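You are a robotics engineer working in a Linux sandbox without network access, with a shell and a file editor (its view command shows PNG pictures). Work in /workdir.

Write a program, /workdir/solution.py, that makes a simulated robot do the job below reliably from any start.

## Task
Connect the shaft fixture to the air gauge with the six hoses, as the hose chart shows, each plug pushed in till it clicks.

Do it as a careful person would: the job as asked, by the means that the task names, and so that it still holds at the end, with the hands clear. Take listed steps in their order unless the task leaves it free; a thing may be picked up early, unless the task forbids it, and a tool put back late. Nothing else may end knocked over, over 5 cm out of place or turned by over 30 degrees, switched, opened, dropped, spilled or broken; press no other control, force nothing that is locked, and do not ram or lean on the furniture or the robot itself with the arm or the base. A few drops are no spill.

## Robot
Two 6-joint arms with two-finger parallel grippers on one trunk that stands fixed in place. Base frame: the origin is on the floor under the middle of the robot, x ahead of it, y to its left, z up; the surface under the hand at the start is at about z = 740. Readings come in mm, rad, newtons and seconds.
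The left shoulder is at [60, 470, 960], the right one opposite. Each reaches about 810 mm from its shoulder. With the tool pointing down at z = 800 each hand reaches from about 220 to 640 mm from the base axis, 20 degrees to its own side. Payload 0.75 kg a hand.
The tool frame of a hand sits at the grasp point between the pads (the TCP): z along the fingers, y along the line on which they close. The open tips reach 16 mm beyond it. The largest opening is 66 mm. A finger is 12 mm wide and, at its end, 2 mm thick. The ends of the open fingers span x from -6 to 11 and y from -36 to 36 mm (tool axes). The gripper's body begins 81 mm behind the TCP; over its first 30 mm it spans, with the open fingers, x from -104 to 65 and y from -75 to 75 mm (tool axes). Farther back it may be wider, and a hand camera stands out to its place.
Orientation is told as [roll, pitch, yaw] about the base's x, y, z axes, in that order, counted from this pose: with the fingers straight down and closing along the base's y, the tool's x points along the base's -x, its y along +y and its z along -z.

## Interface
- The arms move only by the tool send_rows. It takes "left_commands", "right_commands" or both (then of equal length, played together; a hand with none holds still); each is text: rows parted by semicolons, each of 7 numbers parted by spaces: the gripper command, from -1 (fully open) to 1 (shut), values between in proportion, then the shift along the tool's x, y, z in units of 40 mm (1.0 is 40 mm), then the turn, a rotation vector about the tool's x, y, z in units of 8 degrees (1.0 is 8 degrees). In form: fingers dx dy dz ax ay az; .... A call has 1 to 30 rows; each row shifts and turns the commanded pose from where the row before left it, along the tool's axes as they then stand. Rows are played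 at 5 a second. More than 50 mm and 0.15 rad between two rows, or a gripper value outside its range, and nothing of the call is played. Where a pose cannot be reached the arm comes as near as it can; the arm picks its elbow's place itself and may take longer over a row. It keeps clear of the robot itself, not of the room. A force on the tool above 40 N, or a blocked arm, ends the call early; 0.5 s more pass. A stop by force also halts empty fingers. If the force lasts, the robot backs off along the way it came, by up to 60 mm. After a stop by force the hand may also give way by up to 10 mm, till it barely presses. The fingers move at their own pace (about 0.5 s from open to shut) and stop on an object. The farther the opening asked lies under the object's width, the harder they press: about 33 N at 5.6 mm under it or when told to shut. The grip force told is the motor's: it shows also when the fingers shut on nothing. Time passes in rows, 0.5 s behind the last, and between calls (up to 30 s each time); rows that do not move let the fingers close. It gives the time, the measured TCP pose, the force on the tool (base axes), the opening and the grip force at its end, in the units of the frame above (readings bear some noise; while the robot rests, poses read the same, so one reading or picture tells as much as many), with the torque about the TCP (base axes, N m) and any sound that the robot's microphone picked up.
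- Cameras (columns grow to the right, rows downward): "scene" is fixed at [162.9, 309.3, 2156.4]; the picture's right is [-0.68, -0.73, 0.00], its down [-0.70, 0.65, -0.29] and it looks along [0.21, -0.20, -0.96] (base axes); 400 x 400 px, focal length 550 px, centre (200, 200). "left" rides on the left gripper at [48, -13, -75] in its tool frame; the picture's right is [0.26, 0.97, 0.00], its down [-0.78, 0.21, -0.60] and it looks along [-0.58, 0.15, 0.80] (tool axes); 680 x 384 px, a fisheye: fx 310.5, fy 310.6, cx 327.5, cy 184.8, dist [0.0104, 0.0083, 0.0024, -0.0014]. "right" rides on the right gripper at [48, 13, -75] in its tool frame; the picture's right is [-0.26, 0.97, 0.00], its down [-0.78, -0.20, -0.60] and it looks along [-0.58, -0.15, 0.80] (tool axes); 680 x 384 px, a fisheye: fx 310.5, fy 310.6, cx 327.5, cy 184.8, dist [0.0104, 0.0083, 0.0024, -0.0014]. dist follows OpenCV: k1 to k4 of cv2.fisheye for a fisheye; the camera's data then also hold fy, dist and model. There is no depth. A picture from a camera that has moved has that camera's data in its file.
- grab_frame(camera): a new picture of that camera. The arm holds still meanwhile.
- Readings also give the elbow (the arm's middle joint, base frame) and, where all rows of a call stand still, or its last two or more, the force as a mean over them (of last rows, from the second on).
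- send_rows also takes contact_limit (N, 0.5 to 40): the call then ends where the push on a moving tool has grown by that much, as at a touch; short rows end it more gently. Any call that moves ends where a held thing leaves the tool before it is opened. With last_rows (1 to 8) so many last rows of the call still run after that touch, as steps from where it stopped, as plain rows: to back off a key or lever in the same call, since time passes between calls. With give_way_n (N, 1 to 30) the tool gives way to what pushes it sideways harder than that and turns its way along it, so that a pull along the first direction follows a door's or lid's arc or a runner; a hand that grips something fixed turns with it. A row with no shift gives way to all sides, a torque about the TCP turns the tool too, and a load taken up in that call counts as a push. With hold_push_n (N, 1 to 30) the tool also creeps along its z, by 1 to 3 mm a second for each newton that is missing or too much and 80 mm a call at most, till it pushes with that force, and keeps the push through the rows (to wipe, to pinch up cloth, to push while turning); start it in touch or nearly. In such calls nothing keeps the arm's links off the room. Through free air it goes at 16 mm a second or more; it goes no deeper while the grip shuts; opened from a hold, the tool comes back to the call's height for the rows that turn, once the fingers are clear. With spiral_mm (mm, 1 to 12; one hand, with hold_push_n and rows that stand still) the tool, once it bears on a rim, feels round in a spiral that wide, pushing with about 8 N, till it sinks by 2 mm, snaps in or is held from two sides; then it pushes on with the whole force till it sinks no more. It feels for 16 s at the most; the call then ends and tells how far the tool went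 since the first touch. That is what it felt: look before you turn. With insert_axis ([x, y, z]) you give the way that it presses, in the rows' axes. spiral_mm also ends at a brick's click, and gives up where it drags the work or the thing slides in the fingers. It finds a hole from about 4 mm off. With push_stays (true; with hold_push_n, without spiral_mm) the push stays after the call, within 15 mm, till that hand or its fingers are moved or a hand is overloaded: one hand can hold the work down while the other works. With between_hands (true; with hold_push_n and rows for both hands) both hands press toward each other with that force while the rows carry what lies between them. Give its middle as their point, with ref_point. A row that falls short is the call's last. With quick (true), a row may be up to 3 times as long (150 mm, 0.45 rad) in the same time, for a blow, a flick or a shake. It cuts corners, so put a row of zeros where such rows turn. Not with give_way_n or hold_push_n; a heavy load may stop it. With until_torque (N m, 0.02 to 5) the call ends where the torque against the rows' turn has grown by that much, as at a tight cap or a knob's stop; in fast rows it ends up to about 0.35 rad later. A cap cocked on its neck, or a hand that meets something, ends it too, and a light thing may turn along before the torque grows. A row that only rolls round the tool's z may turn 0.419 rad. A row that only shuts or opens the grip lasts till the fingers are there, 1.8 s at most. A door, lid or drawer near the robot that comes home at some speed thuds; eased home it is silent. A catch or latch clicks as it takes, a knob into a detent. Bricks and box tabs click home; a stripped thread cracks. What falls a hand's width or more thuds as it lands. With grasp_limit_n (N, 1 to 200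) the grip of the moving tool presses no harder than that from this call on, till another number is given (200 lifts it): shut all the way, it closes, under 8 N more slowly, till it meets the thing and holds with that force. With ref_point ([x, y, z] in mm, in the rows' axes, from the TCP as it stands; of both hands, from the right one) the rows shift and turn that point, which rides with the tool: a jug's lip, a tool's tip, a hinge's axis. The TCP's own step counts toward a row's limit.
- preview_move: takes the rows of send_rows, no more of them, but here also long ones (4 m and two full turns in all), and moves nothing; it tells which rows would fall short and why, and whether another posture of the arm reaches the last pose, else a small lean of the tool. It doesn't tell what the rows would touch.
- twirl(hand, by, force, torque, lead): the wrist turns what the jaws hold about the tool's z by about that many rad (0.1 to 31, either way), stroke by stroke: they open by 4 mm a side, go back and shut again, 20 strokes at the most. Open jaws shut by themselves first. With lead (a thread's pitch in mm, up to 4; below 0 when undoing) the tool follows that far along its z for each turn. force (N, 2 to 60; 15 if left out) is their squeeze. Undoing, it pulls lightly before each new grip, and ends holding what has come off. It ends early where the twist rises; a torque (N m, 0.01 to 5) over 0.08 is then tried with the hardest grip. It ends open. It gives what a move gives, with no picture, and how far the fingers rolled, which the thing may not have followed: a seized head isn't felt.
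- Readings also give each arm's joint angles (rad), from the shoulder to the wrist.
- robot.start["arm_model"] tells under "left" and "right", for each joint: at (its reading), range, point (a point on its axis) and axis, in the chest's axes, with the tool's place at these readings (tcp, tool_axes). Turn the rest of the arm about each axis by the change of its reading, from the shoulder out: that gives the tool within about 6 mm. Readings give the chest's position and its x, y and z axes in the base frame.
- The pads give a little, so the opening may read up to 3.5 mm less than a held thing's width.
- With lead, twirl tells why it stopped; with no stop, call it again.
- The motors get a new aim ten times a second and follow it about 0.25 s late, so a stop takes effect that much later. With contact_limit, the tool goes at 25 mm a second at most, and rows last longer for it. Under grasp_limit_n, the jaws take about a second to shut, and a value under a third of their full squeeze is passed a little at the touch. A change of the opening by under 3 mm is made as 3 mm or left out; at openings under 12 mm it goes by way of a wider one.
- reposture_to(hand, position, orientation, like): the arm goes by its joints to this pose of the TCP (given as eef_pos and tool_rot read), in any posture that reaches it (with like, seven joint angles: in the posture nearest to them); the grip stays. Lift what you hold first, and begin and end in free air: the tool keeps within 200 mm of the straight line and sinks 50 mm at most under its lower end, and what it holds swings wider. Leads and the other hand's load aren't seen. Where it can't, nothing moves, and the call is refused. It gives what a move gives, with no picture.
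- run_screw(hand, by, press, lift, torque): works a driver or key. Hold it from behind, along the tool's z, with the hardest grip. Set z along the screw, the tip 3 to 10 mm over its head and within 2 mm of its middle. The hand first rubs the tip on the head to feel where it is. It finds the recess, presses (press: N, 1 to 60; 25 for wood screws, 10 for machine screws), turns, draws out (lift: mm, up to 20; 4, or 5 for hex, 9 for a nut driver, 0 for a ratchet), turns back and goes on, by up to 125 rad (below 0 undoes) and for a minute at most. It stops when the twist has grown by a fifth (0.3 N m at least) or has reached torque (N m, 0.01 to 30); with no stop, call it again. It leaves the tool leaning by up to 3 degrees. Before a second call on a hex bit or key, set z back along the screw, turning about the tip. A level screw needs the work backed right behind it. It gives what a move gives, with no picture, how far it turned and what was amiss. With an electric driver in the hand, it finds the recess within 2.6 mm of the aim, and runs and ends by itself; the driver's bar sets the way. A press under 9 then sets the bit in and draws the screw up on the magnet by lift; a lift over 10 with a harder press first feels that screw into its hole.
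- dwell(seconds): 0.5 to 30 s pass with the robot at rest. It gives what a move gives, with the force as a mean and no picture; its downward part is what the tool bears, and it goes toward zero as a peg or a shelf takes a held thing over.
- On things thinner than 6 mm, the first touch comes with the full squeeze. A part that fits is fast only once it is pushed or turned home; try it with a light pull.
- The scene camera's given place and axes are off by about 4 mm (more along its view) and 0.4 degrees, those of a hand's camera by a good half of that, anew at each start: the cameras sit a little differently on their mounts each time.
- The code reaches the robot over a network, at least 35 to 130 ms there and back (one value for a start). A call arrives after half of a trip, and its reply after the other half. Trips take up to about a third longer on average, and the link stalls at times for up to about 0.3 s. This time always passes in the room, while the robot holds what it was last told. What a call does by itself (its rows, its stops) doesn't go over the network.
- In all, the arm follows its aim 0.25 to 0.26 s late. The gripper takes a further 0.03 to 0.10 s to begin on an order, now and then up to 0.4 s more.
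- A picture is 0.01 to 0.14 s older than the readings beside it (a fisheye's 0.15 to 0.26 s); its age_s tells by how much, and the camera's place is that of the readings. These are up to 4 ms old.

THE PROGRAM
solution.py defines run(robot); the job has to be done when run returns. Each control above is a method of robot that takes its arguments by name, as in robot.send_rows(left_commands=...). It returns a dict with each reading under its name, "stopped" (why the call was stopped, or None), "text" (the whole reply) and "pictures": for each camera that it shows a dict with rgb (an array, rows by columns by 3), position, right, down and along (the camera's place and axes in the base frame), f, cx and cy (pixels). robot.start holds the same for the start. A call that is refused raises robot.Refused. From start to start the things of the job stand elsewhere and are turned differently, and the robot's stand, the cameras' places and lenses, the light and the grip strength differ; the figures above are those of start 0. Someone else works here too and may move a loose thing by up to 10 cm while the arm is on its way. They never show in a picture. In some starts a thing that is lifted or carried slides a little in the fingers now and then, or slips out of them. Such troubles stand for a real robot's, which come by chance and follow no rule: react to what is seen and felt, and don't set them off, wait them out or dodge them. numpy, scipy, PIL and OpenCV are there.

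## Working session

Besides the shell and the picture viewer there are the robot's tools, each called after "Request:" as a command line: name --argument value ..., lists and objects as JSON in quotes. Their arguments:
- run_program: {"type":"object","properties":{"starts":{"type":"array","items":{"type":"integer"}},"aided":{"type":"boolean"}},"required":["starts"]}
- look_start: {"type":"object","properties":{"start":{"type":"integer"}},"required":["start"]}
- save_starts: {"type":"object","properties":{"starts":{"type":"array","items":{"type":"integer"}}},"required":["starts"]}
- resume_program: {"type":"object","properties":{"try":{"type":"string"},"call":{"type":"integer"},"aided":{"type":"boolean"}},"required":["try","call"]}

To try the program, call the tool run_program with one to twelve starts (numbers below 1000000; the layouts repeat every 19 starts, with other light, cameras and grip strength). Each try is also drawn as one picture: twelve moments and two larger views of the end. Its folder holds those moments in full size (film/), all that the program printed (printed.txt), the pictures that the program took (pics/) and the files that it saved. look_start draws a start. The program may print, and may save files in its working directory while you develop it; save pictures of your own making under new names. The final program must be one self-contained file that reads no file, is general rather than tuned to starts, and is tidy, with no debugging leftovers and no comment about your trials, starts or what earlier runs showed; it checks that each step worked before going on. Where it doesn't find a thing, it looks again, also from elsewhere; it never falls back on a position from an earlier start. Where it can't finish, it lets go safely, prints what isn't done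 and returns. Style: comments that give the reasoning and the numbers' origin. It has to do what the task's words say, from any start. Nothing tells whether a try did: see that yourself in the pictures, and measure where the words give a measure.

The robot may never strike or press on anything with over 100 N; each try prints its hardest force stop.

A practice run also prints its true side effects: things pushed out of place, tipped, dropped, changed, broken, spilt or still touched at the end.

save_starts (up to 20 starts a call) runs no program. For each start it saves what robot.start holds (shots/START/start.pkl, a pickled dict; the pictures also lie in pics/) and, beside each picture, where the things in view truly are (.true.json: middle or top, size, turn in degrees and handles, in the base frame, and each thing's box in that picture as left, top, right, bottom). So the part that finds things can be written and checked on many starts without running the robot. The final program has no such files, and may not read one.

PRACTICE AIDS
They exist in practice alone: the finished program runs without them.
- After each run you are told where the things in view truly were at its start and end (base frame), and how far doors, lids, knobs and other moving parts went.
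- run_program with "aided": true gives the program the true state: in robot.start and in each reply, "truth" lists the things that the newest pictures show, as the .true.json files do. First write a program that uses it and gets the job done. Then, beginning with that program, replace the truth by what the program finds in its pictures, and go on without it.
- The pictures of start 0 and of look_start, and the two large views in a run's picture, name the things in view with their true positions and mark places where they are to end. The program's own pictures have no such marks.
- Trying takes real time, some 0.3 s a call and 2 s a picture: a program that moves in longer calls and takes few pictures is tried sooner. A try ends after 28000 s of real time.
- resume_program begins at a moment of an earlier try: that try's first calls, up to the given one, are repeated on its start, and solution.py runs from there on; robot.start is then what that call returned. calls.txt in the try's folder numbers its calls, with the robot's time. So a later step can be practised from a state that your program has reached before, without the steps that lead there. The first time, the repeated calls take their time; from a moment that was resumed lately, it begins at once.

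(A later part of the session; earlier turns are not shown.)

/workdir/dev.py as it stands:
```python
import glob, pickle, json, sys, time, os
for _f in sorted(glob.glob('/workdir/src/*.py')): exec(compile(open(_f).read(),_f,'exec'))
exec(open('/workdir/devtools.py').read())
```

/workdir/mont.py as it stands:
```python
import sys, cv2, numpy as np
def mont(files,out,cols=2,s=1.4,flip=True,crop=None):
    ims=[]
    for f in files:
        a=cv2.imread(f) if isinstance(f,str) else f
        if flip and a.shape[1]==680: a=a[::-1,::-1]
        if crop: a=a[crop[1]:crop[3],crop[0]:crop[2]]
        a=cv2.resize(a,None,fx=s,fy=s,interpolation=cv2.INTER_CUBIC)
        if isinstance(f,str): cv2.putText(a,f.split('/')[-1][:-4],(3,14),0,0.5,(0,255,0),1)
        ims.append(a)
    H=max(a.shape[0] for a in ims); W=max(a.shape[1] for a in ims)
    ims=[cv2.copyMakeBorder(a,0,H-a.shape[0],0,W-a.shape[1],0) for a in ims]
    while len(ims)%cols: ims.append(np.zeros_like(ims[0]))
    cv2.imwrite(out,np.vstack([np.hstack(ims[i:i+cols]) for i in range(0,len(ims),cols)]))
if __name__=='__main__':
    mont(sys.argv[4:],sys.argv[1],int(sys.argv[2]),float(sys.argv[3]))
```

```bash
cd /workdir && cat src/50_handling.py
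```

```text
# ==================================================================================================
# The steps of the job
# ==================================================================================================

def is_near(a, b, mm, degrees):
    return np.linalg.norm(a[0] - b[0]) < mm and np.linalg.norm(rotvec(a[1].T @ b[1])) < np.radians(degrees)


class Handling:
    """Finding plugs, picking them up, putting them down and plugging them in."""
    LOOK_BACK = 75.0        # from this far before a grasp, the camera sees the plug clear of the fingers
    # All of the bench that the arms reach; a look covers some 130 mm of it between the fingers.
    SEARCH_PLACES = np.r_[lattice((460, 340), range(-390, 400, 130)), lattice((560,), (-420, 250)),
                          lattice((240,), (-200, 0, 200))]

    def __init__(self, rig):
        self.rig, self.survey, self.arms = rig, rig.survey, list(rig.arms.values())
        self.active = None      # the arm at work
        self.hold = None        # how it holds a plug, if it does
        self.origin = None      # that plug as it lay, and the view of the bench there
        self.takers = {}        # socket -> the arms that can push a plug into it
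        self.loose = []         # the plugs on the bench, as last seen
        self.haunts = {}        # colour -> where such a plug was last missed or lost
        self.clicked = set()    # sockets
        self.doubts = []        # a socket for each time that a plug was refused for its colour
        self.looks = 0

    # ---- getting about

    def use(self, arm):
        """One arm works at a time; the other waits at its own side."""
        if self.active not in (None, arm):
            self.park()
        self.active = arm

    def park(self):
        self.active.opening = WIDE_OPEN
        self.travel(parked(self.active))

    def travel(self, goal, rest=1):
        """Up, across and down; where a block or a plug is in the way, back from it first."""
        arm, hold, obstacles = self.active, self.hold, self.survey.obstacles()
        here = arm.pose()
        load = () if hold is None else hold.corners()

        def room(pose):
            return clearance(pose, max(arm.opening, 15.0), obstacles, load)

        def via(pose, x, z):
            return np.array([min(pose[0][0], x), pose[0][1], max(pose[0][2], z)]), pose[1]

        enough, most, best = min(8, room(here) - 1, room(goal) - 1), -np.inf, None
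        for low, x in itertools.product((CARRY_Z, min(CARRY_Z, here[0][2] + 8)), (np.inf, 480, 450, 420, 380)):
            way = [via(here, np.inf, low), via(here, x, low), via(here, x, CARRY_Z),
                   via(goal, x, CARRY_Z), via(goal, np.inf, CARRY_Z), goal]
            way = [b for a, b in zip([here] + way, way) if b is goal or not is_near(a, b, 2, 1)]
            steps = [pose for a, b in zip([here] + way, way) for pose in poses_between(a, b, 15)]
            least = min(map(room, steps)) if min(arm.chain.stretch(*pose) for pose in steps) > 2 else -np.inf
            if least > most:
                most, best = least, way
            if most >= enough:
                break
        # A way that starts or ends in a tight spot may be a little tighter still.
        if most < min(enough - 1.5, 2):
            raise Setback("there is no clear way")
        arm.move(*best, step=35 if hold is None else 22, rest=rest, free=hold is None)

    # ---- finding plugs

    def scan(self, missing=None):
        """Look, and bring the list of loose plugs up to date; `missing` is a colour that was
        already sought in vain."""
        bench = BenchMap(self.active.look(), self.survey)
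        found, unseen = bench.plugs(), []
        for old in self.loose:
            same = [new for new in found if np.linalg.norm(new.p - old.p) < 10 + 15 * (new.colour == old.colour)]
            if not same and bench.shows(old):
                # A shadow, or a hose across it, spoils a plug's colours but leaves most of its edges.
                again = bench.refine(old.p, old.yaw)
                if again.strength > 0.6 and np.linalg.norm(again.p - old.p) < 10:
                    again.colour, again.likeness = old.colour, old.likeness
                    found.append(again)
                    continue
            if same and same[0].likeness < old.likeness:
                same[0].colour, same[0].likeness = old.colour, old.likeness
            elif not same and bench.shows_plainly(old):
                self.haunts[old.colour] = old.p
            elif not same:
                unseen.append(old)
        if missing:
            found += bench.strays(missing, found + unseen)
        self.loose = found + unseen
        log("scan", [(P.colour[:3], *P.p[:2].round().astype(int).tolist(), round(np.degrees(P.yaw)), round(float(P.quality), 2)) for P in found])
        return bench, found

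    def look_at(self, place, height=190, missing=None):
        """Look down on a place, or as near to it as an arm gets; each time from a little
        elsewhere, so that no finger or glare hides the same spot twice."""
        if self.active.side * place[1] < -45:
            self.use(next(arm for arm in self.arms if arm is not self.active))
        arm, self.looks = self.active, self.looks + 1
        p = np.array([place[0] - 45, place[1], BENCH_Z + height]) + [10, 20, 0] * heading(2.4 * self.looks)
        inward = unit([300, arm.side * 250, p[2]] - p)
        for pose in [(p + back * inward, tool_axes(0.0)) for back in range(0, 300, 10)]:
            if arm.reaches(*pose) and clearance(pose, WIDE_OPEN, self.survey.obstacles()) > 15:
                break
        arm.opening = WIDE_OPEN
        self.travel(pose, rest=3)
        return self.scan(missing)[0]

    def known(self, colour, count):
        return sorted((plug for plug in self.loose if plug.colour == colour),
                      key=lambda plug: (not plug.fresh, -plug.quality))[:count]

    def search(self, colour, count):
        """A fresh sight of so many loose plugs of a colour: first where they were, then ever
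        farther from there."""
        places = [plug.p for plug in self.known(colour, count) if not plug.fresh]
        if colour in self.haunts:
            places += [self.haunts[colour]] * 2
        last = places[0] if places else self.active.pose()[0]
        places += sorted(self.SEARCH_PLACES, key=lambda place: np.linalg.norm((place - last)[:2]))
        for tries, place in enumerate(places):
            if sum(plug.fresh for plug in self.known(colour, count)) == count:
                break
            self.look_at(place, missing=colour if tries >= 2 else None)
        return self.known(colour, count)

    def disturb(self):
        for plug in self.loose:
            plug.fresh = False

    # ---- picking up and putting down

    def approach(self, plug, plan):
        """Go before a plug and look again till the hand stands right for it as it now lies."""
        arm, pose = self.active, plan(plug)
        arm.opening = WIDE_OPEN
        for _ in range(4):
            self.travel(backed_off(pose, self.LOOK_BACK), rest=3)
            bench, found = self.scan()
            same = [new for new in found if new.colour == plug.colour and np.linalg.norm(new.p - plug.p) < 40]
            if not same:
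                self.haunts[plug.colour] = plug.p
                self.loose = [old for old in self.loose if old is not plug]
                raise Setback(f"the {plug.colour} plug is not where it was")
            plug = min(same, key=lambda new: np.linalg.norm(new.p - plug.p))
            pose = plan(plug)
            if pose is None:
                raise Setback(f"the {plug.colour} plug has moved out of reach")
            if is_near(arm.pose(), backed_off(pose, self.LOOK_BACK), 15, 12):
                break
        return bench, plug, pose

    def close_on(self, pose, crowded):
        """The fingers come down shut and open just over the thing, which sweeps aside hoses that
        hang there. Beside a hose that lies against it they open less, so as to land between the two."""
        arm = self.active
        arm.grip(SHUT, rest=2)
        for attempt in range(3):
            arm.move(backed_off(pose, 39), step=15, free=not attempt)
            for distance in (30, 22):
                arm.creep(backed_off(pose, distance))
            trace("above", arm, err=arm.pose()[0] - backed_off(pose, 22)[0], crowded=int(crowded))
            # Friction accounts for 6 mm at most, and for less once the arm has learnt its sag here.
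            if not is_near(arm.pose(), backed_off(pose, 22), 12 - 3 * attempt, 8):
                raise Setback("something is in the fingers' way")
            if is_near(arm.pose(), backed_off(pose, 22), 1.7 if crowded else 2.2, 3):
                break
        arm.grip(19.0 if crowded else PICK_OPENING)
        self.disturb()
        arm.creep(backed_off(pose, -1.0), rows=6, free=False)
        trace("down", arm, err=arm.pose()[0] - pose[0])
        if arm.pose()[0][2] > pose[0][2] + 2:
            arm.press(pose, pose[0], -4 * UP)
            arm.press(pose, pose[0], 0 * UP, shake=False)
            trace("pressed", arm, err=arm.pose()[0] - pose[0])
        before = arm.pose()
        arm.grip(0.0, rest=5)
        trace("shut", arm, err=arm.pose()[0] - pose[0])
        return (before[0] + arm.pose()[0]) / 2, arm.pose()[1]

    def drag(self, shifts):
        """Move just over the bench, by the first of these shifts for which there is room."""
        arm, obstacles = self.active, self.survey.obstacles()
        p, R = arm.pose()
        for shift in shifts:
            poses = [(p + 6 * UP + share * shift, R) for share in (0.2, 0.6, 1.0)]
            if all(arm.reaches(*pose, 5) and clearance(pose, PICK_OPENING, obstacles) > 2 for pose in poses):
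                return arm.move(poses[0], poses[-1], step=12, rest=0, free=False)

    def pick(self, arm, plug, plan):
        """Take a plug off the bench; plan(plug) gives the grasp."""
        self.use(arm)
        bench, plug, pose = self.approach(plug, plan)
        log("grasp", plug.p.round(1), round(np.degrees(plug.yaw)), round(np.degrees(np.arcsin(plug.R[2, 0]))), round(float(plug.quality), 2))
        self.origin, self.haunts[plug.colour] = (plug, bench), plug.p
        hold = Hold.between(self.close_on(pose, bench.is_crowded(plug)), plug)
        self.loose = [old for old in self.loose if old is not plug]
        if not self.has_plug():
            raise Setback(f"the fingers did not close on the {plug.colour} plug")
        # Shutting turns and shifts the plug till it lies flat in the middle between the pads.
        axis = unit(hold.R[:, 0] * [1, 0, 1])
        self.hold = Hold(hold.p * [1, 0, 1], np.c_[axis, [0, 1, 0], np.cross(axis, [0, 1, 0])])
        # Lifted at once, its nose would hook a hose that hangs over it.
        self.drag(np.outer((-40, -30), heading(plug.yaw)))

    def has_plug(self):
        """A hexagon reads 12.8 mm across its flats and 14.6 across its corners."""
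        return self.active.opening == 0 and 11.5 < self.active.reading("width") < 16

    def tug(self, plug):
        """Draw a plug that can't be gripped out by its hose."""
        bench = self.look_at(plug.p - [45, 0, 0], height=220)
        stretches = [(length, Plug(p - GRIP_POINT * heading(yaw), plug_axes(yaw), plug.colour))
                     for length, p, yaw in bench.follow_hose(plug)]
        for length, stretch in sorted(stretches, key=lambda option: option[0] + 100 * bench.is_crowded(option[1])):
            for arm in sorted(self.arms, key=lambda arm: -arm.side * stretch.p[1]):
                pose = any_grasp(arm, stretch, slack=14)
                if pose is None:
                    continue
                self.use(arm)
                self.travel(backed_off(pose, 55))
                log("note", "tug", stretch.p[:2].round().astype(int).tolist(), round(np.degrees(stretch.yaw)))
                self.close_on(pose, bench.is_crowded(stretch))
                if not 2 < arm.reading("width") < 11.5:
                    raise Setback(f"the fingers did not close on the {plug.colour} hose")
                self.drag(self.tugs(plug, stretch, HOSE_LENGTH - length))
                return self.let_go(PICK_OPENING)
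        raise Setback(f"the {plug.colour} hose is out of reach")

    def tugs(self, plug, stretch, rest):
        """Shifts of a gripped stretch of hose that leave the rest of it slack, the best first.
        The hose may push its plug forward again, so that should not be in line with a plugged socket."""
        mouths = [(self.survey.socket(*socket), colour) for socket, colour in self.survey.filled.items()]
        shifts = [-length * heading(way) for way in np.radians(range(-60, 61, 15)) for length in (100, 70, 40)]
        shifts = [shift for shift in shifts if all(np.linalg.norm(stretch.p + shift - mouth) < rest - 20
                                                   for mouth, colour in mouths if colour == plug.colour)]
        return sorted(shifts, key=lambda shift: 0.3 * shift[0] + 0.1 * shift @ stretch.R[:, 0]
                      - min([45] + [abs(plug.p[1] + shift[1] - mouth[1]) for mouth, _ in mouths]))

    def heading_to_put(self, arm, hold, p, yaw):
        """The nearest heading at which the arm can lay a plug down at p, or None."""
        obstacles, load = self.survey.obstacles(), hold.corners()
        for twist in np.radians([0, 15, -15, 30, -30, 45, -45, 60, -60, 90, -90]):
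            pose = hold.tool_pose(p, yaw + twist)
            way_down = [(pose[0] + rise * UP, pose[1]) for rise in (0, 20, 38)]
            if arm.reaches(*pose) and arm.reaches(*backed_off(pose, self.LOOK_BACK)) and arm.turns_back(*pose) \
                    and all(clearance(step, WIDE_OPEN, obstacles, load) > 9 for step in way_down):
                return yaw + twist
        return None

    def put_down(self, p, yaw, colour):
        """The fingers open wide: the hose swings the plug round, which would wedge it in a narrow gap."""
        arm, pose = self.active, self.hold.tool_pose(p, yaw)
        self.haunts[colour] = p
        self.travel((pose[0] + 15 * UP, pose[1]))
        arm.move((pose[0] - 1.0 * UP, pose[1]), step=8, free=False)
        trace("put", arm, err=arm.pose()[0] - pose[0], at=p, yaw=np.degrees(yaw))
        self.let_go(55.0)
        self.scan()

    def let_go(self, opening):
        arm, self.hold = self.active, None
        arm.grip(opening, rest=4)
        arm.move(backed_off(arm.pose(), 45), step=15, rest=0, free=False)
        arm.opening = WIDE_OPEN
        arm.move(backed_off(arm.pose(), self.LOOK_BACK - 40), step=20, rest=3)
        self.disturb()

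    # ---- plugging in

    def insert(self, socket, colour):
        """Plug in what the hand holds. Held by its hexagon, a plug slides from about 27 N on."""
        way = Insertion(self.active, self.hold, socket)
        self.travel(way.standoff(), rest=3)
        self.haunts[colour] = self.survey.socket(*socket) - [70, 0, 0]
        clicks = self.rig.clicks
        if not is_near(self.active.pose(), way.standoff(), 20, 10):
            raise Setback(f"the {colour} plug is held back by a hose")
        try:
            seen = way.inspect()
            log("colour", seen, colour)
            if seen != colour and (self.doubts.count(socket) < 3 or self.origin[0].likeness < 0.45):
                self.doubts.append(socket)
                raise Setback(f"the plug in the hand does not look {colour}")
            way.enter()
            way.push_home((17, 20, 23, 25, 27, 29), slide=3.5)
        except Setback as trouble:
            if self.has_plug() and way.tip()[0] < 5:
                self.hold = way.hold
                way.withdraw()
                raise
            print(f"Setback at socket {label(socket)}: {trouble}.")
        self.survey.filled[socket] = colour
        if self.rig.clicks > clicks:
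            self.clicked.add(socket)
        trace("done" if socket in self.clicked else "NOCLICK", self.active, socket=label(socket))
        self.let_go(PICK_OPENING)

    def seat(self, arm, socket, depth):
        """Push a plug home by its boot, where the fingers bear on a cone and can't slide off."""
        self.use(arm)
        way, clicks = Insertion(arm, Hold.nominal(25, point=-25, z=8), socket), self.rig.clicks
        arm.opening = 22.0
        self.travel(backed_off(way.pose(depth - 5), 36), rest=2)
        for back in (24, 12, 0):
            arm.creep(backed_off(way.pose(depth - 5), back), free=back > 12)
        arm.creep(way.pose(depth), free=False)
        arm.grip(0.0, rest=5)
        trace("boot", arm, tip=way.tip())
        try:
            if 6.5 < arm.reading("width") < 16:
                way.push_home((9, 15, 20, 24, 27, 30, 32, 34), slide=12)
        finally:
            if self.rig.clicks > clicks:
                self.clicked.add(socket)
            trace("done" if socket in self.clicked else "NOCLICK", arm, socket=label(socket))
            self.let_go(22.0)

    def depth_in(self, socket):
        """Look at a socket, from either side if need be: how deep its plug is in. Gives 0 if it
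        is empty, and None if hoses hide it."""
        takers = self.takers[socket]
        self.use(self.active if self.active in takers else takers[0])
        arm, (mouth, inward) = self.active, (self.survey.socket(*socket), self.survey.block(socket[0])[1])
        arm.opening = WIDE_OPEN
        for back, aside in ((95, 13), (75, 35), (75, -5)):
            pose = mouth - back * inward + [0, arm.side * aside, 75], tool_axes(0.0)
            if not arm.reaches(*pose):
                pose = pose[0], tool_axes(np.radians(12))
            self.travel(pose, rest=3)
            view = arm.look()
            if self.survey.measure(view, *socket, 3) is not None:
                return 0.0
            depth, strength = plug_depth(view, self.survey, socket)
            trace("depth", arm, socket=label(socket), depth=depth, strength=strength)
            if strength > 0.6:
                return depth
        return None

    def recover(self):
        """After a setback: put down what the hand still holds, and get it clear."""
        arm = self.active
        if self.hold is not None and self.has_plug():
            plug, bench = self.origin
            try:
                for p, yaw in bench.spots(plug.p, lambda p: np.clip(plug.yaw, -0.7, 0.7)):
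                    yaw = self.heading_to_put(arm, self.hold, p, yaw)
                    if yaw is not None:
                        return self.put_down(p, yaw, plug.colour)
            except Setback as trouble:
                print(f"Setback while laying the plug down: {trouble}.")
        if self.hold is not None:
            self.haunts[self.origin[0].colour] = arm.pose()[0]
        self.hold = None
        self.disturb()
        if arm.opening < WIDE_OPEN:
            arm.grip(max(arm.opening, PICK_OPENING if arm.pose()[0][2] > BENCH_Z + 35 else 45.0))
        p, R = arm.pose()
        if p[2] < CARRY_Z:
            arm.back_off((CARRY_Z - p[2]) / max(-R[2, 2], 0.5))
        arm.opening = WIDE_OPEN
        if not wrist_is_bent(arm.q, 0.1) or not arm.turns_back(*arm.pose()):
            arm.back_off(60)
            arm.set_aim(arm.solve(*parked(arm)))
```

```bash
cd /workdir && cat src/45_insert.py src/40_grasp.py
```

```text
# ==================================================================================================
# Getting a plug into its socket
# ==================================================================================================

class Insertion:
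    """A held plug on its way into a socket. Places are those of the plug's tip, told from the
    socket's mouth as (depth, left, up)."""
    STANDOFF = -26.0
    SEATED = PLUG_TIP - PLUG_SHOULDER
    # A call ends as blocked where the waist trails by 0.13 rad.
    WAIST_TORQUE = 1000 * 0.108 * Arm.STIFFNESS[0]

    def __init__(self, arm, hold, socket):
        self.arm, self.hold, self.socket, self.survey = arm, hold, socket, arm.rig.survey
        self.roll = socket_roll(arm, socket, hold) or 0.0
        self.offset = np.zeros(2)
        self.lift = 0.0

    def frame(self):
        inward = self.survey.block(self.socket[0])[1]
        return self.survey.socket(*self.socket), np.array([inward, np.cross(UP, inward), UP])

    def pose(self, depth, aside=0.0):
        mouth, axes = self.frame()
        middle = mouth + np.r_[depth - PLUG_TIP, self.offset + [aside, 0]] @ axes
        return self.hold.tool_pose(middle, np.arctan2(axes[0, 1], axes[0, 0]), self.roll)

    def standoff(self):
        """A little toward the camera's side, from where the plug doesn't hide its socket."""
        return self.pose(self.STANDOFF, 5 * np.sign(self.arm.mount[0][1]))

    def tip(self):
        (mouth, axes), (p, R) = self.frame(), self.hold.plug_pose(*self.arm.pose())
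        return axes @ (p + PLUG_TIP * R[:, 0] - mouth)

    def inspect(self):
        """From the standoff the camera has both the plug and its socket in view. Gives the
        plug's colour."""
        view = self.arm.look()
        self.survey.observe(view, self.socket[0], 3)
        self.hold, strength = measure_hold(self.arm, view, self.hold)
        trace("inspect", self.arm, tip=self.tip())
        if strength < 0.55 or not self.hold.fit_to_push():
            raise Setback("the plug sits badly in the fingers")
        return boot_colour(view, *self.hold.plug_pose(view.tool_p, view.tool_R))

    def line_up(self):
        """Creep up to 3 mm before the mouth; where that ends too far aside, take a new run-up."""
        for attempt in range(4):
            self.arm.creep(self.pose(-20), free=not attempt)
            for depth in (-15, -9, -3):
                self.arm.creep(self.pose(depth))
            trace("lined", self.arm, tip=self.tip(), off=self.offset)
            if np.linalg.norm(self.tip()[1:] - self.offset) < 1.3:
                break
        return self.tip()[1:]

    def probe(self):
        """Tells whether the nipple goes in. In the bore it sinks by 4 mm or more under 7 N, and
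        on to about 9 mm under 13 N; on the rim only the pads give, by a millimetre or so. The
        second test holds even where the plug's place in the fingers was misjudged."""
        self.arm.creep(self.pose(2.5), rows=3, free=False)
        trace("poked", self.arm, tip=self.tip())
        self.lift = 0.0
        self.press(4)
        first = self.tip()[0]
        for force, least in ((7, 2.8), (10, 4.0), (13, 5.5)):
            self.press(force)
            if self.tip()[0] < least:
                return False
        return self.tip()[0] > min(first + 2.2, 9.0)

    def enter(self):
        """Get the nipple into the bore, whose chamfer catches it within about 1.8 mm. Each miss
        rules out a patch of the face; the next try aims at the likeliest place that is left."""
        places = lattice(*[np.arange(-5, 5.1, 0.5)] * 2)[:, :2]
        nearness = np.exp(-((places[:, None] - places) ** 2).sum(-1) / (2 * 1.3 ** 2))
        belief = nearness[len(places) // 2].copy()
        for _ in range(6):
            self.offset = places[np.argmax(nearness @ belief)]
            tried = self.line_up()
            if self.probe():
                return
            belief *= 0.1 + ramp(np.linalg.norm(places - tried, axis=1), 1.2, 2.4)
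            self.withdraw()
            self.inspect()
        raise Setback(f"the plug does not enter socket {label(self.socket)}")

    def withdraw(self):
        self.arm.move(self.pose(-8), self.standoff(), step=8, rest=3, free=False)

    def press(self, force, shake=True):
        """Push along the socket's axis; tells whether the arm could have pushed harder.

        Where the push asks too much of the soft waist, it turns toward the line from the
        shoulder, and the bore takes the sideways part. A pushed plug tends to ride up (by about
        a ninth of the force) and to buckle in the fingers, so its height is steered back."""
        mouth, axes = self.frame()
        levers = np.cross(mouth - self.arm.chain.shoulder, axes)[:, 2]
        torque = levers[0] * force
        side = (np.clip(torque, -self.WAIST_TORQUE, self.WAIST_TORQUE) - torque) / levers[1]
        depth, _, height = self.tip()
        height = np.clip(height - self.offset[1], -2.5, 2.5) * (force > 7)
        self.lift = np.clip(self.lift - 0.15 * height, -2, 2) * (force > 7)
        lift = self.lift - 0.11 * force - 0.6 * height
        self.arm.press(self.pose(depth + np.sign(force)), mouth, [force, side, lift] @ axes, shake)
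        trace("push", self.arm, F=force, side=side, lift=lift, tip=self.tip())
        return np.hypot(force, side) < 32

    def push_home(self, forces, slide):
        """Push ever harder, until the click, until the plug has slid so far in the fingers or
        until the robot's limit of 40 N comes near; then ease off."""
        clicks = self.arm.rig.clicks
        for force in forces:
            if not self.press(force) or self.arm.rig.clicks > clicks or self.tip()[0] > self.SEATED + slide:
                break
        self.press(0, shake=False)


def plug_depth(view, survey, socket):
    """How deep a plug is in its socket, and the strength of the edges that bear this out."""
    mouth, inward = survey.socket(*socket), survey.block(socket[0])[1]

    def pose_of(x):
        R = plug_axes(np.arctan2(inward[1], inward[0]))
        return mouth + R @ [x[0] - PLUG_TIP, x[1], x[2]], R @ plug_axes(0, 0, x[3])

    def outside(p, R):
        pieces = plug_edges(view, p, R)
        return pieces[pieces[..., 0].mean(1) < PLUG_SHOULDER - 0.1]

    fits = [fit_edges(view, outside, pose_of, [depth, 0, 0, spin], [2.0, 0.7, 0.3, 0.15])
            for depth in (13, 8, 3) for spin in (0, np.radians(30))]
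    x, strength = max(fits, key=lambda fit: fit[1])
    return x[0], strength
# ==================================================================================================
# Grasps
# ==================================================================================================

CARRY_Z = SOCKET_Z + 37         # a carried plug's height: well over the plugged hoses
WIDE_OPEN = 66.0
SHUT = 2.0                      # the fingers all but touch, and do not press
PICK_OPENING = 25.0             # leaves 4 mm on each side of the hexagon's corners
GRIP_POINT = -4.5               # on the plug's axis; the fingers end 9 mm before a socket's face
HOSE_LENGTH = 450.0             # from boot to boot, measured in the pictures
PAD_X = 2.6                     # the pads' middle in the tool frame
SOCKETS = [(name, index) for name in Survey.BLOCK for index in range(6)]


def label(socket):
    return "ABCDEF"[socket[1]] if socket[0] == "fixture" else str(socket[1] + 1)


class Hold:
    """How a plug lies in the fingers: its middle and its axes in the tool frame."""

    def __init__(self, p, R):
        self.p, self.R = p, R

    @classmethod
    def between(cls, tool, plug):
        return cls((plug.p - tool[0]) @ tool[1], tool[1].T @ plug.R)

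    @classmethod
    def nominal(cls, lean, point=GRIP_POINT, z=10.0):
        """The plug's axis passes the pads' middle at this z, with its own `point`."""
        R = tool_axes(np.radians(lean)).T
        return cls([PAD_X, 0, z] - point * R[:, 0], R)

    def corners(self):
        return self.p + np.concatenate([part.corners for part in PLUG]) @ self.R.T

    def plug_pose(self, p, R):
        return p + R @ self.p, R @ self.R

    def tool_pose(self, middle, yaw, roll=0.0):
        """The tool's pose that puts the plug level at this place and heading."""
        axis = self.R[:, 0]
        side = unit(np.cross(axis, [0, 0, 1.0]))
        R = plug_axes(yaw, 0, roll) @ np.array([axis, side, np.cross(axis, side)])
        return middle - R @ self.p, R

    def fit_to_push(self):
        """Leaning enough, on the hexagon, and not at the very end of the fingers."""
        axis = self.R[:, 0]
        point = (PAD_X - self.p[0]) / axis[0]
        return 12 < np.degrees(np.arcsin(axis[2])) < 42 and -14 < point < 2 and self.p[2] + point * axis[2] < 14.5


def grasp_pose(plug, lean, roll, reverse=False):
    """Fingers round the hexagon, as deep as the bench allows."""
    R = plug_axes(plug.yaw + np.pi * reverse, np.arcsin(plug.R[2, 0]) * (1 - 2 * reverse)) @ tool_axes(lean, 0, roll)
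    p = plug.p + GRIP_POINT * plug.R[:, 0] - R @ [PAD_X, 0, 6]
    lowest = (p + gripper_points(PICK_OPENING) @ R.T)[:, 2].min()
    return p + R[:, 2] * min(0, lowest - BENCH_Z) / -R[2, 2], R


def backed_off(pose, distance):
    return pose[0] - distance * pose[1][:, 2], pose[1]


def clearance(pose, opening, obstacles, load=()):
    points = pose[0] + np.r_[gripper_points(opening), np.reshape(load, (-1, 3))] @ pose[1].T
    return min((part.distance(points).min() for part in obstacles), default=np.inf)


def socket_roll(arm, socket, hold):
    """The least roll with which the arm can push. Toward its own side, a roll leaves it more
    length to spare at the far sockets; the other way, it keeps the wrist bent at the near ones."""
    survey = arm.rig.survey
    inward = survey.block(socket[0])[1]
    for roll, slack in ((0, 45), (5, 42), (-5, 45), (10, 38), (-10, 45), (15, 34), (-15, 45), (20, 22)):
        roll = -arm.side * np.radians(roll)
        poses = [hold.tool_pose(survey.socket(*socket) - gap * inward, np.arctan2(inward[1], inward[0]), roll)
                 for gap in (PLUG_SHOULDER, 70)]
        if all(arm.reaches(*pose, slack) for pose in poses):
            return roll
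    return None


def arms_for(arms, socket):
    """The arms that can push a plug into this socket, the one that does it more easily first."""
    rolls = {arm: socket_roll(arm, socket, Hold.nominal(25)) for arm in arms if socket[0] in arm.blocks}
    return sorted((arm for arm in rolls if rolls[arm] is not None), key=lambda arm: (abs(rolls[arm]), arm.side))


def grasps(arm, plug, leans, reverse=False, slack=10):
    """The grasps that the arm reaches without touching anything, the plainest first. The
    fingers come down shut, and have to be able to leave open."""
    obstacles = arm.rig.survey.obstacles()
    options = [(lean, roll) for lean in leans for roll in (0, -5, 5, -10, 10)]
    for lean, roll in sorted(options, key=lambda o: abs(o[0] - leans[0]) + 1.5 * abs(o[1])):
        pose = grasp_pose(plug, np.radians(lean), np.radians(roll), reverse)
        way = [(backed_off(pose, distance), PICK_OPENING) for distance in (0, 35, 70)]
        shut = [(backed_off(pose, distance), SHUT) for distance in (22, 45)]
        if all(arm.reaches(*p, slack) for p, _ in way) and arm.turns_back(*pose) \
                and all(clearance(p, opening, obstacles) > 3 for p, opening in way + shut):
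            yield pose


def grasp_for_socket(arm, plug, socket, slack=10):
    """A lean of 15 degrees or more keeps the flaring fingers off the socket's face."""
    for pose in grasps(arm, plug, (25, 28, 22, 32, 19, 16), slack=slack):
        if socket_roll(arm, socket, Hold.between(pose, plug)) is not None:
            return pose
    return None


def any_grasp(arm, plug, slack=10):
    """For shifting a plug on the bench, the fingers may also stand upright or face its tail."""
    for reverse in (False, True):
        for pose in grasps(arm, plug, (22, 28, 35, 15, 8, 0, -8), reverse, slack):
            return pose
    return None


def measure_hold(arm, view, hold):
    """The plug lies flat between the pads; it may have slid, tipped and rolled onto its flats.
    Gives the hold and the strength of the edges that bear it out."""
    def pose_of(x):
        R = hold.R @ plug_axes(x[3], x[4], x[5])
        return view.tool_p + view.tool_R @ (hold.p + hold.R @ x[:3]), view.tool_R @ R

    def fit(along=0.0, up=0.0, rise=0.0):
        spin = np.radians(30) if arm.reading("width") < 13.4 else 0.0
        return fit_edges(view, lambda p, R: plug_edges(view, p, R), pose_of,
                         [along, 0, up, 0, rise, spin], [2.0, 0.4, 1.2, 0.006, 0.025, 0.12])

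    x, strength = fit()
    if strength < 0.66:
        others = [fit(along, up, rise) for along in (-5, 0, 5) for up in (0, -3) for rise in (-0.12, 0, 0.12)]
        trace("wide", arm, strength=strength, x=x[:3], angles=np.degrees(x[3:]))
        x, strength = max([(x, strength + 0.02), *others], key=lambda other: other[1])
    trace("hold", arm, x=x[:3], angles=np.degrees(x[3:]), strength=strength)
    view.hold = pose_of(x)
    return Hold(hold.p + hold.R @ x[:3], hold.R @ plug_axes(x[3], x[4])), strength


def boot_colour(view, p, R):
    """The colour of a held plug's boot. In the hand's shadow it is darker by 0.45 (as a
    logarithm) than it would be on the bench."""
    toward = unit(np.cross(R[:, 0], np.cross(view.p - p, R[:, 0])))
    side = np.cross(R[:, 0], toward)
    boot = np.array([p + x * R[:, 0] + 5.8 * (np.cos(a) * toward + np.sin(a) * side)
                     for x in (-15, -18, -21) for a in np.linspace(-0.7, 0.7, 5)])
    bench = lattice(range(-110, 10, 6), range(-120, 121, 6)) + [*view.tool_p[:2], BENCH_Z]
    bench = bench[view.shows(bench) & ~view.behind_fingers(bench, 2)]
    boot, bench = (np.median(view.sample(points[None], view.log_rgb)[0], axis=0) for points in (boot, bench))
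    return COLOURS[np.argmax(colour_shares(boot - bench + 0.45))]
```

```bash
cd /workdir && python - <<'E'
import os,re
d='runs/030_start67'
calls=[l.split() for l in open(d+'/calls.txt')]
t={int(c[0]):float(c[1]) for c in calls if c[0].isdigit()}
ps=sorted((int(f.split('_')[0]),f.split('_')[1][:-4]) for f in os.listdir(d+'/pics') if f.endswith('.png'))
print(len(ps))
print(' '.join(f"{n}{c[0]}" for n,c in ps))
print([ (n,t[n]) for n in range(50,1043,50)])
E
cat runs/030_start67/pics/995_left.json; cat show.py
```

```text
190
0l 0r 0s 5l 7l 10l 12l 14l 17l 19l 22l 24l 26l 29l 31l 34l 38r 40r 42r 45r 47r 49r 52r 54r 56r 59r 61r 63r 66r 68r 71r 73r 77l 79l 83r 86r 103r 106r 110l 121l 151l 155r 157r 172r 193r 195r 197r 208r 231r 233r 235r 246r 254r 256r 270r 292r 294r 296r 309r 333r 335r 337r 339r 353r 355r 357r 359r 379r 381r 396r 398r 400r 402r 404r 406r 419r 445r 462r 465l 467l 470l 483l 485l 487l 489l 491l 493l 496l 498l 500l 503r 505r 508l 510l 512l 514l 517r 520r 522r 525l 527l 529l 531l 549l 551l 560l 569l 589l 591l 593l 595l 598l 601l 617l 619l 639l 641l 643l 659l 663r 675r 706r 708r 719r 730r 745l 747l 749l 763l 765l 767l 778l 808l 812r 814r 830r 849r 852r 854r 863r 884r 886r 888r 899r 929r 932l 935l 937l 939l 941l 944r 946r 948r 959r 970r 981r 983r 985r 987r 989r 993l 995l 997l 999l 1001l 1004r 1006r 1008r 1019r 1030r 1041r 1043r 1045r 1047r 1049r 1052l 1055l 1057l 1059l 1061l 1064r 1066r 1068r 1079r 1090r 1101r 1103r 1105r 1107r 1109r
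[(50, 64.8), (100, 154.6), (150, 245.8), (200, 349.1), (250, 445.7), (300, 530.8), (350, 611.8), (400, 705.0), (450, 796.0), (500, 880.1), (550, 976.8), (600, 1066.9), (650, 1151.8), (700, 1235.4), (750, 1322.7), (800, 1412.4), (850, 1505.2), (900, 1590.8), (950, 1661.5), (1000, 1732.8)]
{"position": [388.9, 78.9, 936.9], "right": [-0.313, 0.9493, -0.0322], "down": [0.7645, 0.2718, 0.5845], "along": [0.5636, 0.1584, -0.8107], "f": 310.5, "cx": 327.5, "cy": 184.8, "fy": 310.6, "dist": [0.0104, 0.0083, 0.0024, -0.0014], "model": "fisheye", "age_s": 0.209}from dev import *
from mont import mont
def show(run,calls=None,last=6,cols=3,s=0.93,crop=None):
    S,V,D=load(run); ims=[]
    for c in calls or sorted(V)[-last:]:
        c=min(V,key=lambda k:abs(k-c)); v=V[c]; sets=[]
        if hasattr(v,'hold'): p,R=v.hold; sets.append((p+plug_edges(v,p,R)@R.T,(255,0,255)))
        a=draw(v,sets or [(None,None)],crop or (0,0,680,384),s,0.8); cv2.putText(a,str(c),(3,16),0,.6,(0,255,0),2); ims.append(a)
    mont(ims,'v/a.png',cols,1,flip=False)
if __name__=='__main__':
    show(sys.argv[1],[int(a) for a in sys.argv[2:]] or None)
```

```bash
cd /workdir && cat > shp.py <<'E'
import sys,cv2,numpy as np,glob
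run=sys.argv[1]; ims=[]
for n in sys.argv[2:]:
    f=glob.glob(f'runs/{run}/pics/{int(n):03d}_*.png')[0]
    a=cv2.imread(f); a=cv2.resize(a,(632,357)); cv2.putText(a,f.split('/')[-1][:-4],(3,18),0,.6,(0,255,0),2); ims.append(a)
while len(ims)%3: ims.append(np.zeros_like(ims[0]))
cv2.imwrite('v/a.png',np.vstack([np.hstack(ims[i:i+3]) for i in range(0,len(ims),3)]))
E
python shp.py 030_start67 639 641 659 663 675 706 708 719 730
```

```text
(no output)
```

View /workdir/v/a.png

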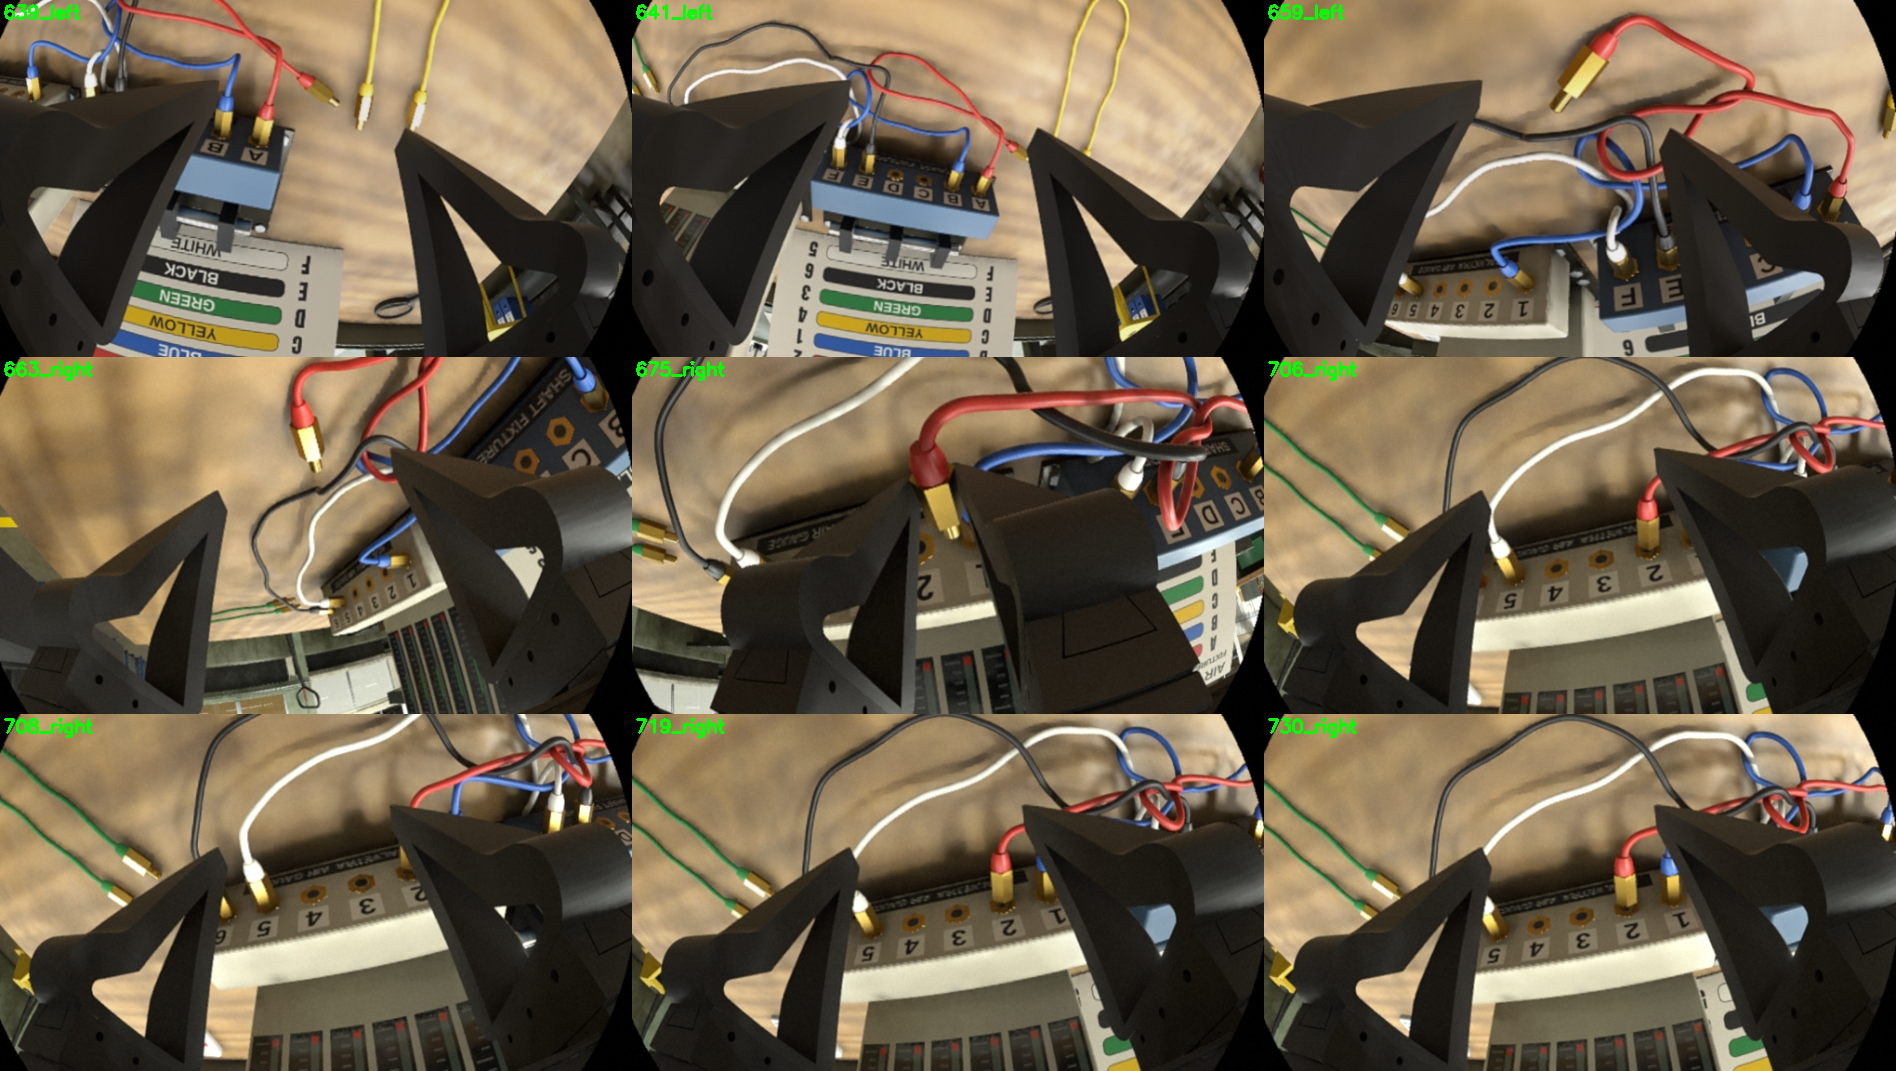

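```bash
cd /workdir && python - <<'E'
d='runs/030_start67'
calls=[l.split() for l in open(d+'/calls.txt')]
# picture number -> call number
import os
ps=sorted((int(f.split('_')[0]),f.split('_')[1][:-4]) for f in os.listdir(d+'/pics') if f.endswith('.png'))[3:]
gs=[int(c[0]) for c in calls if c[-1]=='grab_frame']
print(len(ps),len(gs))
m=dict(zip(gs,ps))
prev=None
for c in calls:
    if not c[0].isdigit(): continue
    n=int(c[0]); t=float(c[1])
    if 615<=n<=705 or n>1005: print(n,round(t-(prev or t),1),c[-1][:4],m.get(n,''),end=' | ' if n not in m else '\n')
    prev=t
E
cat flow.py; cat res.py; cat summ.py
```

```text
187 187
615 1.8 send  | 616 4.3 send  | 617 0.1 grab (675, 'right')
618 1.7 send  | 619 1.4 send  | 620 1.4 send  | 621 1.4 send  | 622 1.4 send  | 623 1.4 send  | 624 1.4 send  | 625 1.4 send  | 626 1.4 send  | 627 1.4 send  | 628 1.4 send  | 629 1.3 send  | 630 1.4 send  | 631 1.4 send  | 632 1.4 send  | 633 1.4 send  | 634 1.4 send  | 635 3.0 send  | 636 3.0 send  | 637 2.9 send  | 638 3.0 send  | 639 3.0 send  | 640 3.0 send  | 641 1.8 send  | 642 0.8 repo  | 643 1.8 send  | 644 1.4 send  | 645 1.6 send  | 646 2.2 send  | 647 0.1 grab (706, 'right')
648 1.7 send  | 649 0.1 grab (708, 'right')
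650 2.3 send  | 651 1.4 send  | 652 1.4 send  | 653 1.4 send  | 654 1.4 send  | 655 1.8 send  | 656 2.4 send  | 657 1.3 send  | 658 1.6 send  | 659 2.7 send  | 660 0.0 grab (719, 'right')
661 2.5 send  | 662 1.4 send  | 663 1.4 send  | 664 1.5 send  | 665 1.4 send  | 666 1.8 send  | 667 2.4 send  | 668 1.4 send  | 669 1.6 send  | 670 2.4 send  | 671 0.0 grab (730, 'right')
672 2.5 send  | 673 1.4 send  | 674 1.4 send  | 675 1.4 send  | 676 1.4 send  | 677 1.8 send  | 678 1.6 send  | 679 0.7 repo  | 680 1.6 send  | 681 1.4 send  | 682 1.6 send  | 683 2.9 send  | 684 3.0 send  | 685 0.1 grab (745, 'left')
686 3.3 send  | 687 0.1 grab (747, 'left')
688 4.0 send  | 689 0.1 grab (749, 'left')
690 2.0 send  | 691 1.4 send  | 692 1.4 send  | 693 1.4 send  | 694 1.4 send  | 695 2.1 send  | 696 1.8 send  | 697 1.3 send  | 698 4.4 send  | 699 1.3 send  | 700 1.6 send  | 701 1.1 send  | 702 1.6 send  | 703 0.1 grab (763, 'left')
704 4.2 send  | 705 0.1 grab (765, 'left')
1006 1.4 send  | 1007 1.8 send  | 1008 2.4 send  | 1009 1.2 send  | 1010 1.6 send  | 1011 2.4 send  | 1012 0.1 grab (1079, 'right')
1013 2.5 send  | 1014 1.4 send  | 1015 1.4 send  | 1016 1.3 send  | 1017 1.4 send  | 1018 1.8 send  | 1019 2.0 send  | 1020 1.2 send  | 1021 1.6 send  | 1022 2.2 send  | 1023 0.1 grab (1090, 'right')
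1024 2.5 send  | 1025 1.4 send  | 1026 1.5 send  | 1027 1.4 send  | 1028 1.4 send  | 1029 1.8 send  | 1030 2.0 send  | 1031 1.2 send  | 1032 1.6 send  | 1033 2.4 send  | 1034 0.0 grab (1101, 'right')
1035 1.7 send  | 1036 0.1 grab (1103, 'right')
1037 1.7 send  | 1038 0.1 grab (1105, 'right')
1039 1.7 send  | 1040 0.1 grab (1107, 'right')
1041 1.7 send  | 1042 0.1 grab (1109, 'right')
1043 2.3 send  | import sys; sys.path.insert(0,'/workdir')
import dev
def run(robot):
    robot=dev.Rec(robot); jobs=[]; init=dev.Job.__init__; dev.print=dev.log
    def hook(s,r): init(s,r); jobs.append(s)
    dev.Job.__init__=hook
    try: dev.run(robot)
    except Exception: robot.f.write(dev.traceback.format_exc()); print('CRASH')
    finally: robot.save(jobs[0].rig); print(len(jobs[0].survey.filled),len(jobs[0].clicked))
import sys
run,call,body=sys.argv[1],sys.argv[2],(sys.argv[3] if len(sys.argv)>3 else "job.work()")
open('/workdir/solution.py','w').write(f'''import sys; sys.path.insert(0,'/workdir')
from dev import *
import dev; dev.print=log
def run(robot):
    robot=Rec(robot); job=restore(robot,'{run}',{call}); rig=job.rig; rig.readings=robot.start
    job.__dict__.setdefault('doubts',[])
    try:
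        {body}
    except Exception: log(traceback.format_exc())
    finally: robot.save(rig); print(len(rig.survey.filled),len(job.clicked))
''')
import sys,re,glob
for d in sorted(glob.glob(f'/workdir/runs/{sys.argv[1]}*')):
    print(d.split('/')[-1]); line=''
    for l in open(d+'/out.txt'):
        m=re.match(r'\[(\d+)\] (\S+)(.*)',l)
        if not m: print('   ',l.rstrip()[:200]); continue
        c,k,r=m.groups()
        if k=='=====': print(line); line=f' [{c}]{r}:'
        elif k.upper().startswith(('SETBACK','GIVING','NOT')) and k!='note': line+=' !'+r[:70]
        elif k=='shut': line+=' '+r[1]+'G'+re.search(r'w=(\S+)',r)[1]
        elif k=='put': line+=' put'
        elif k=='poked': line+=' p'
        elif k=='push' and 'snap' in r: line+=' snap@'+re.search(r'F=(\d+)',r)[1]+' d='+re.search(r'tip=\[\s*(\S+)',r)[1]
        elif k in('done','NOCLICK'): line+=' '+k
        elif k in ('note',): line+=' {'+r.strip()[:90]+'}'
    print(line)
```

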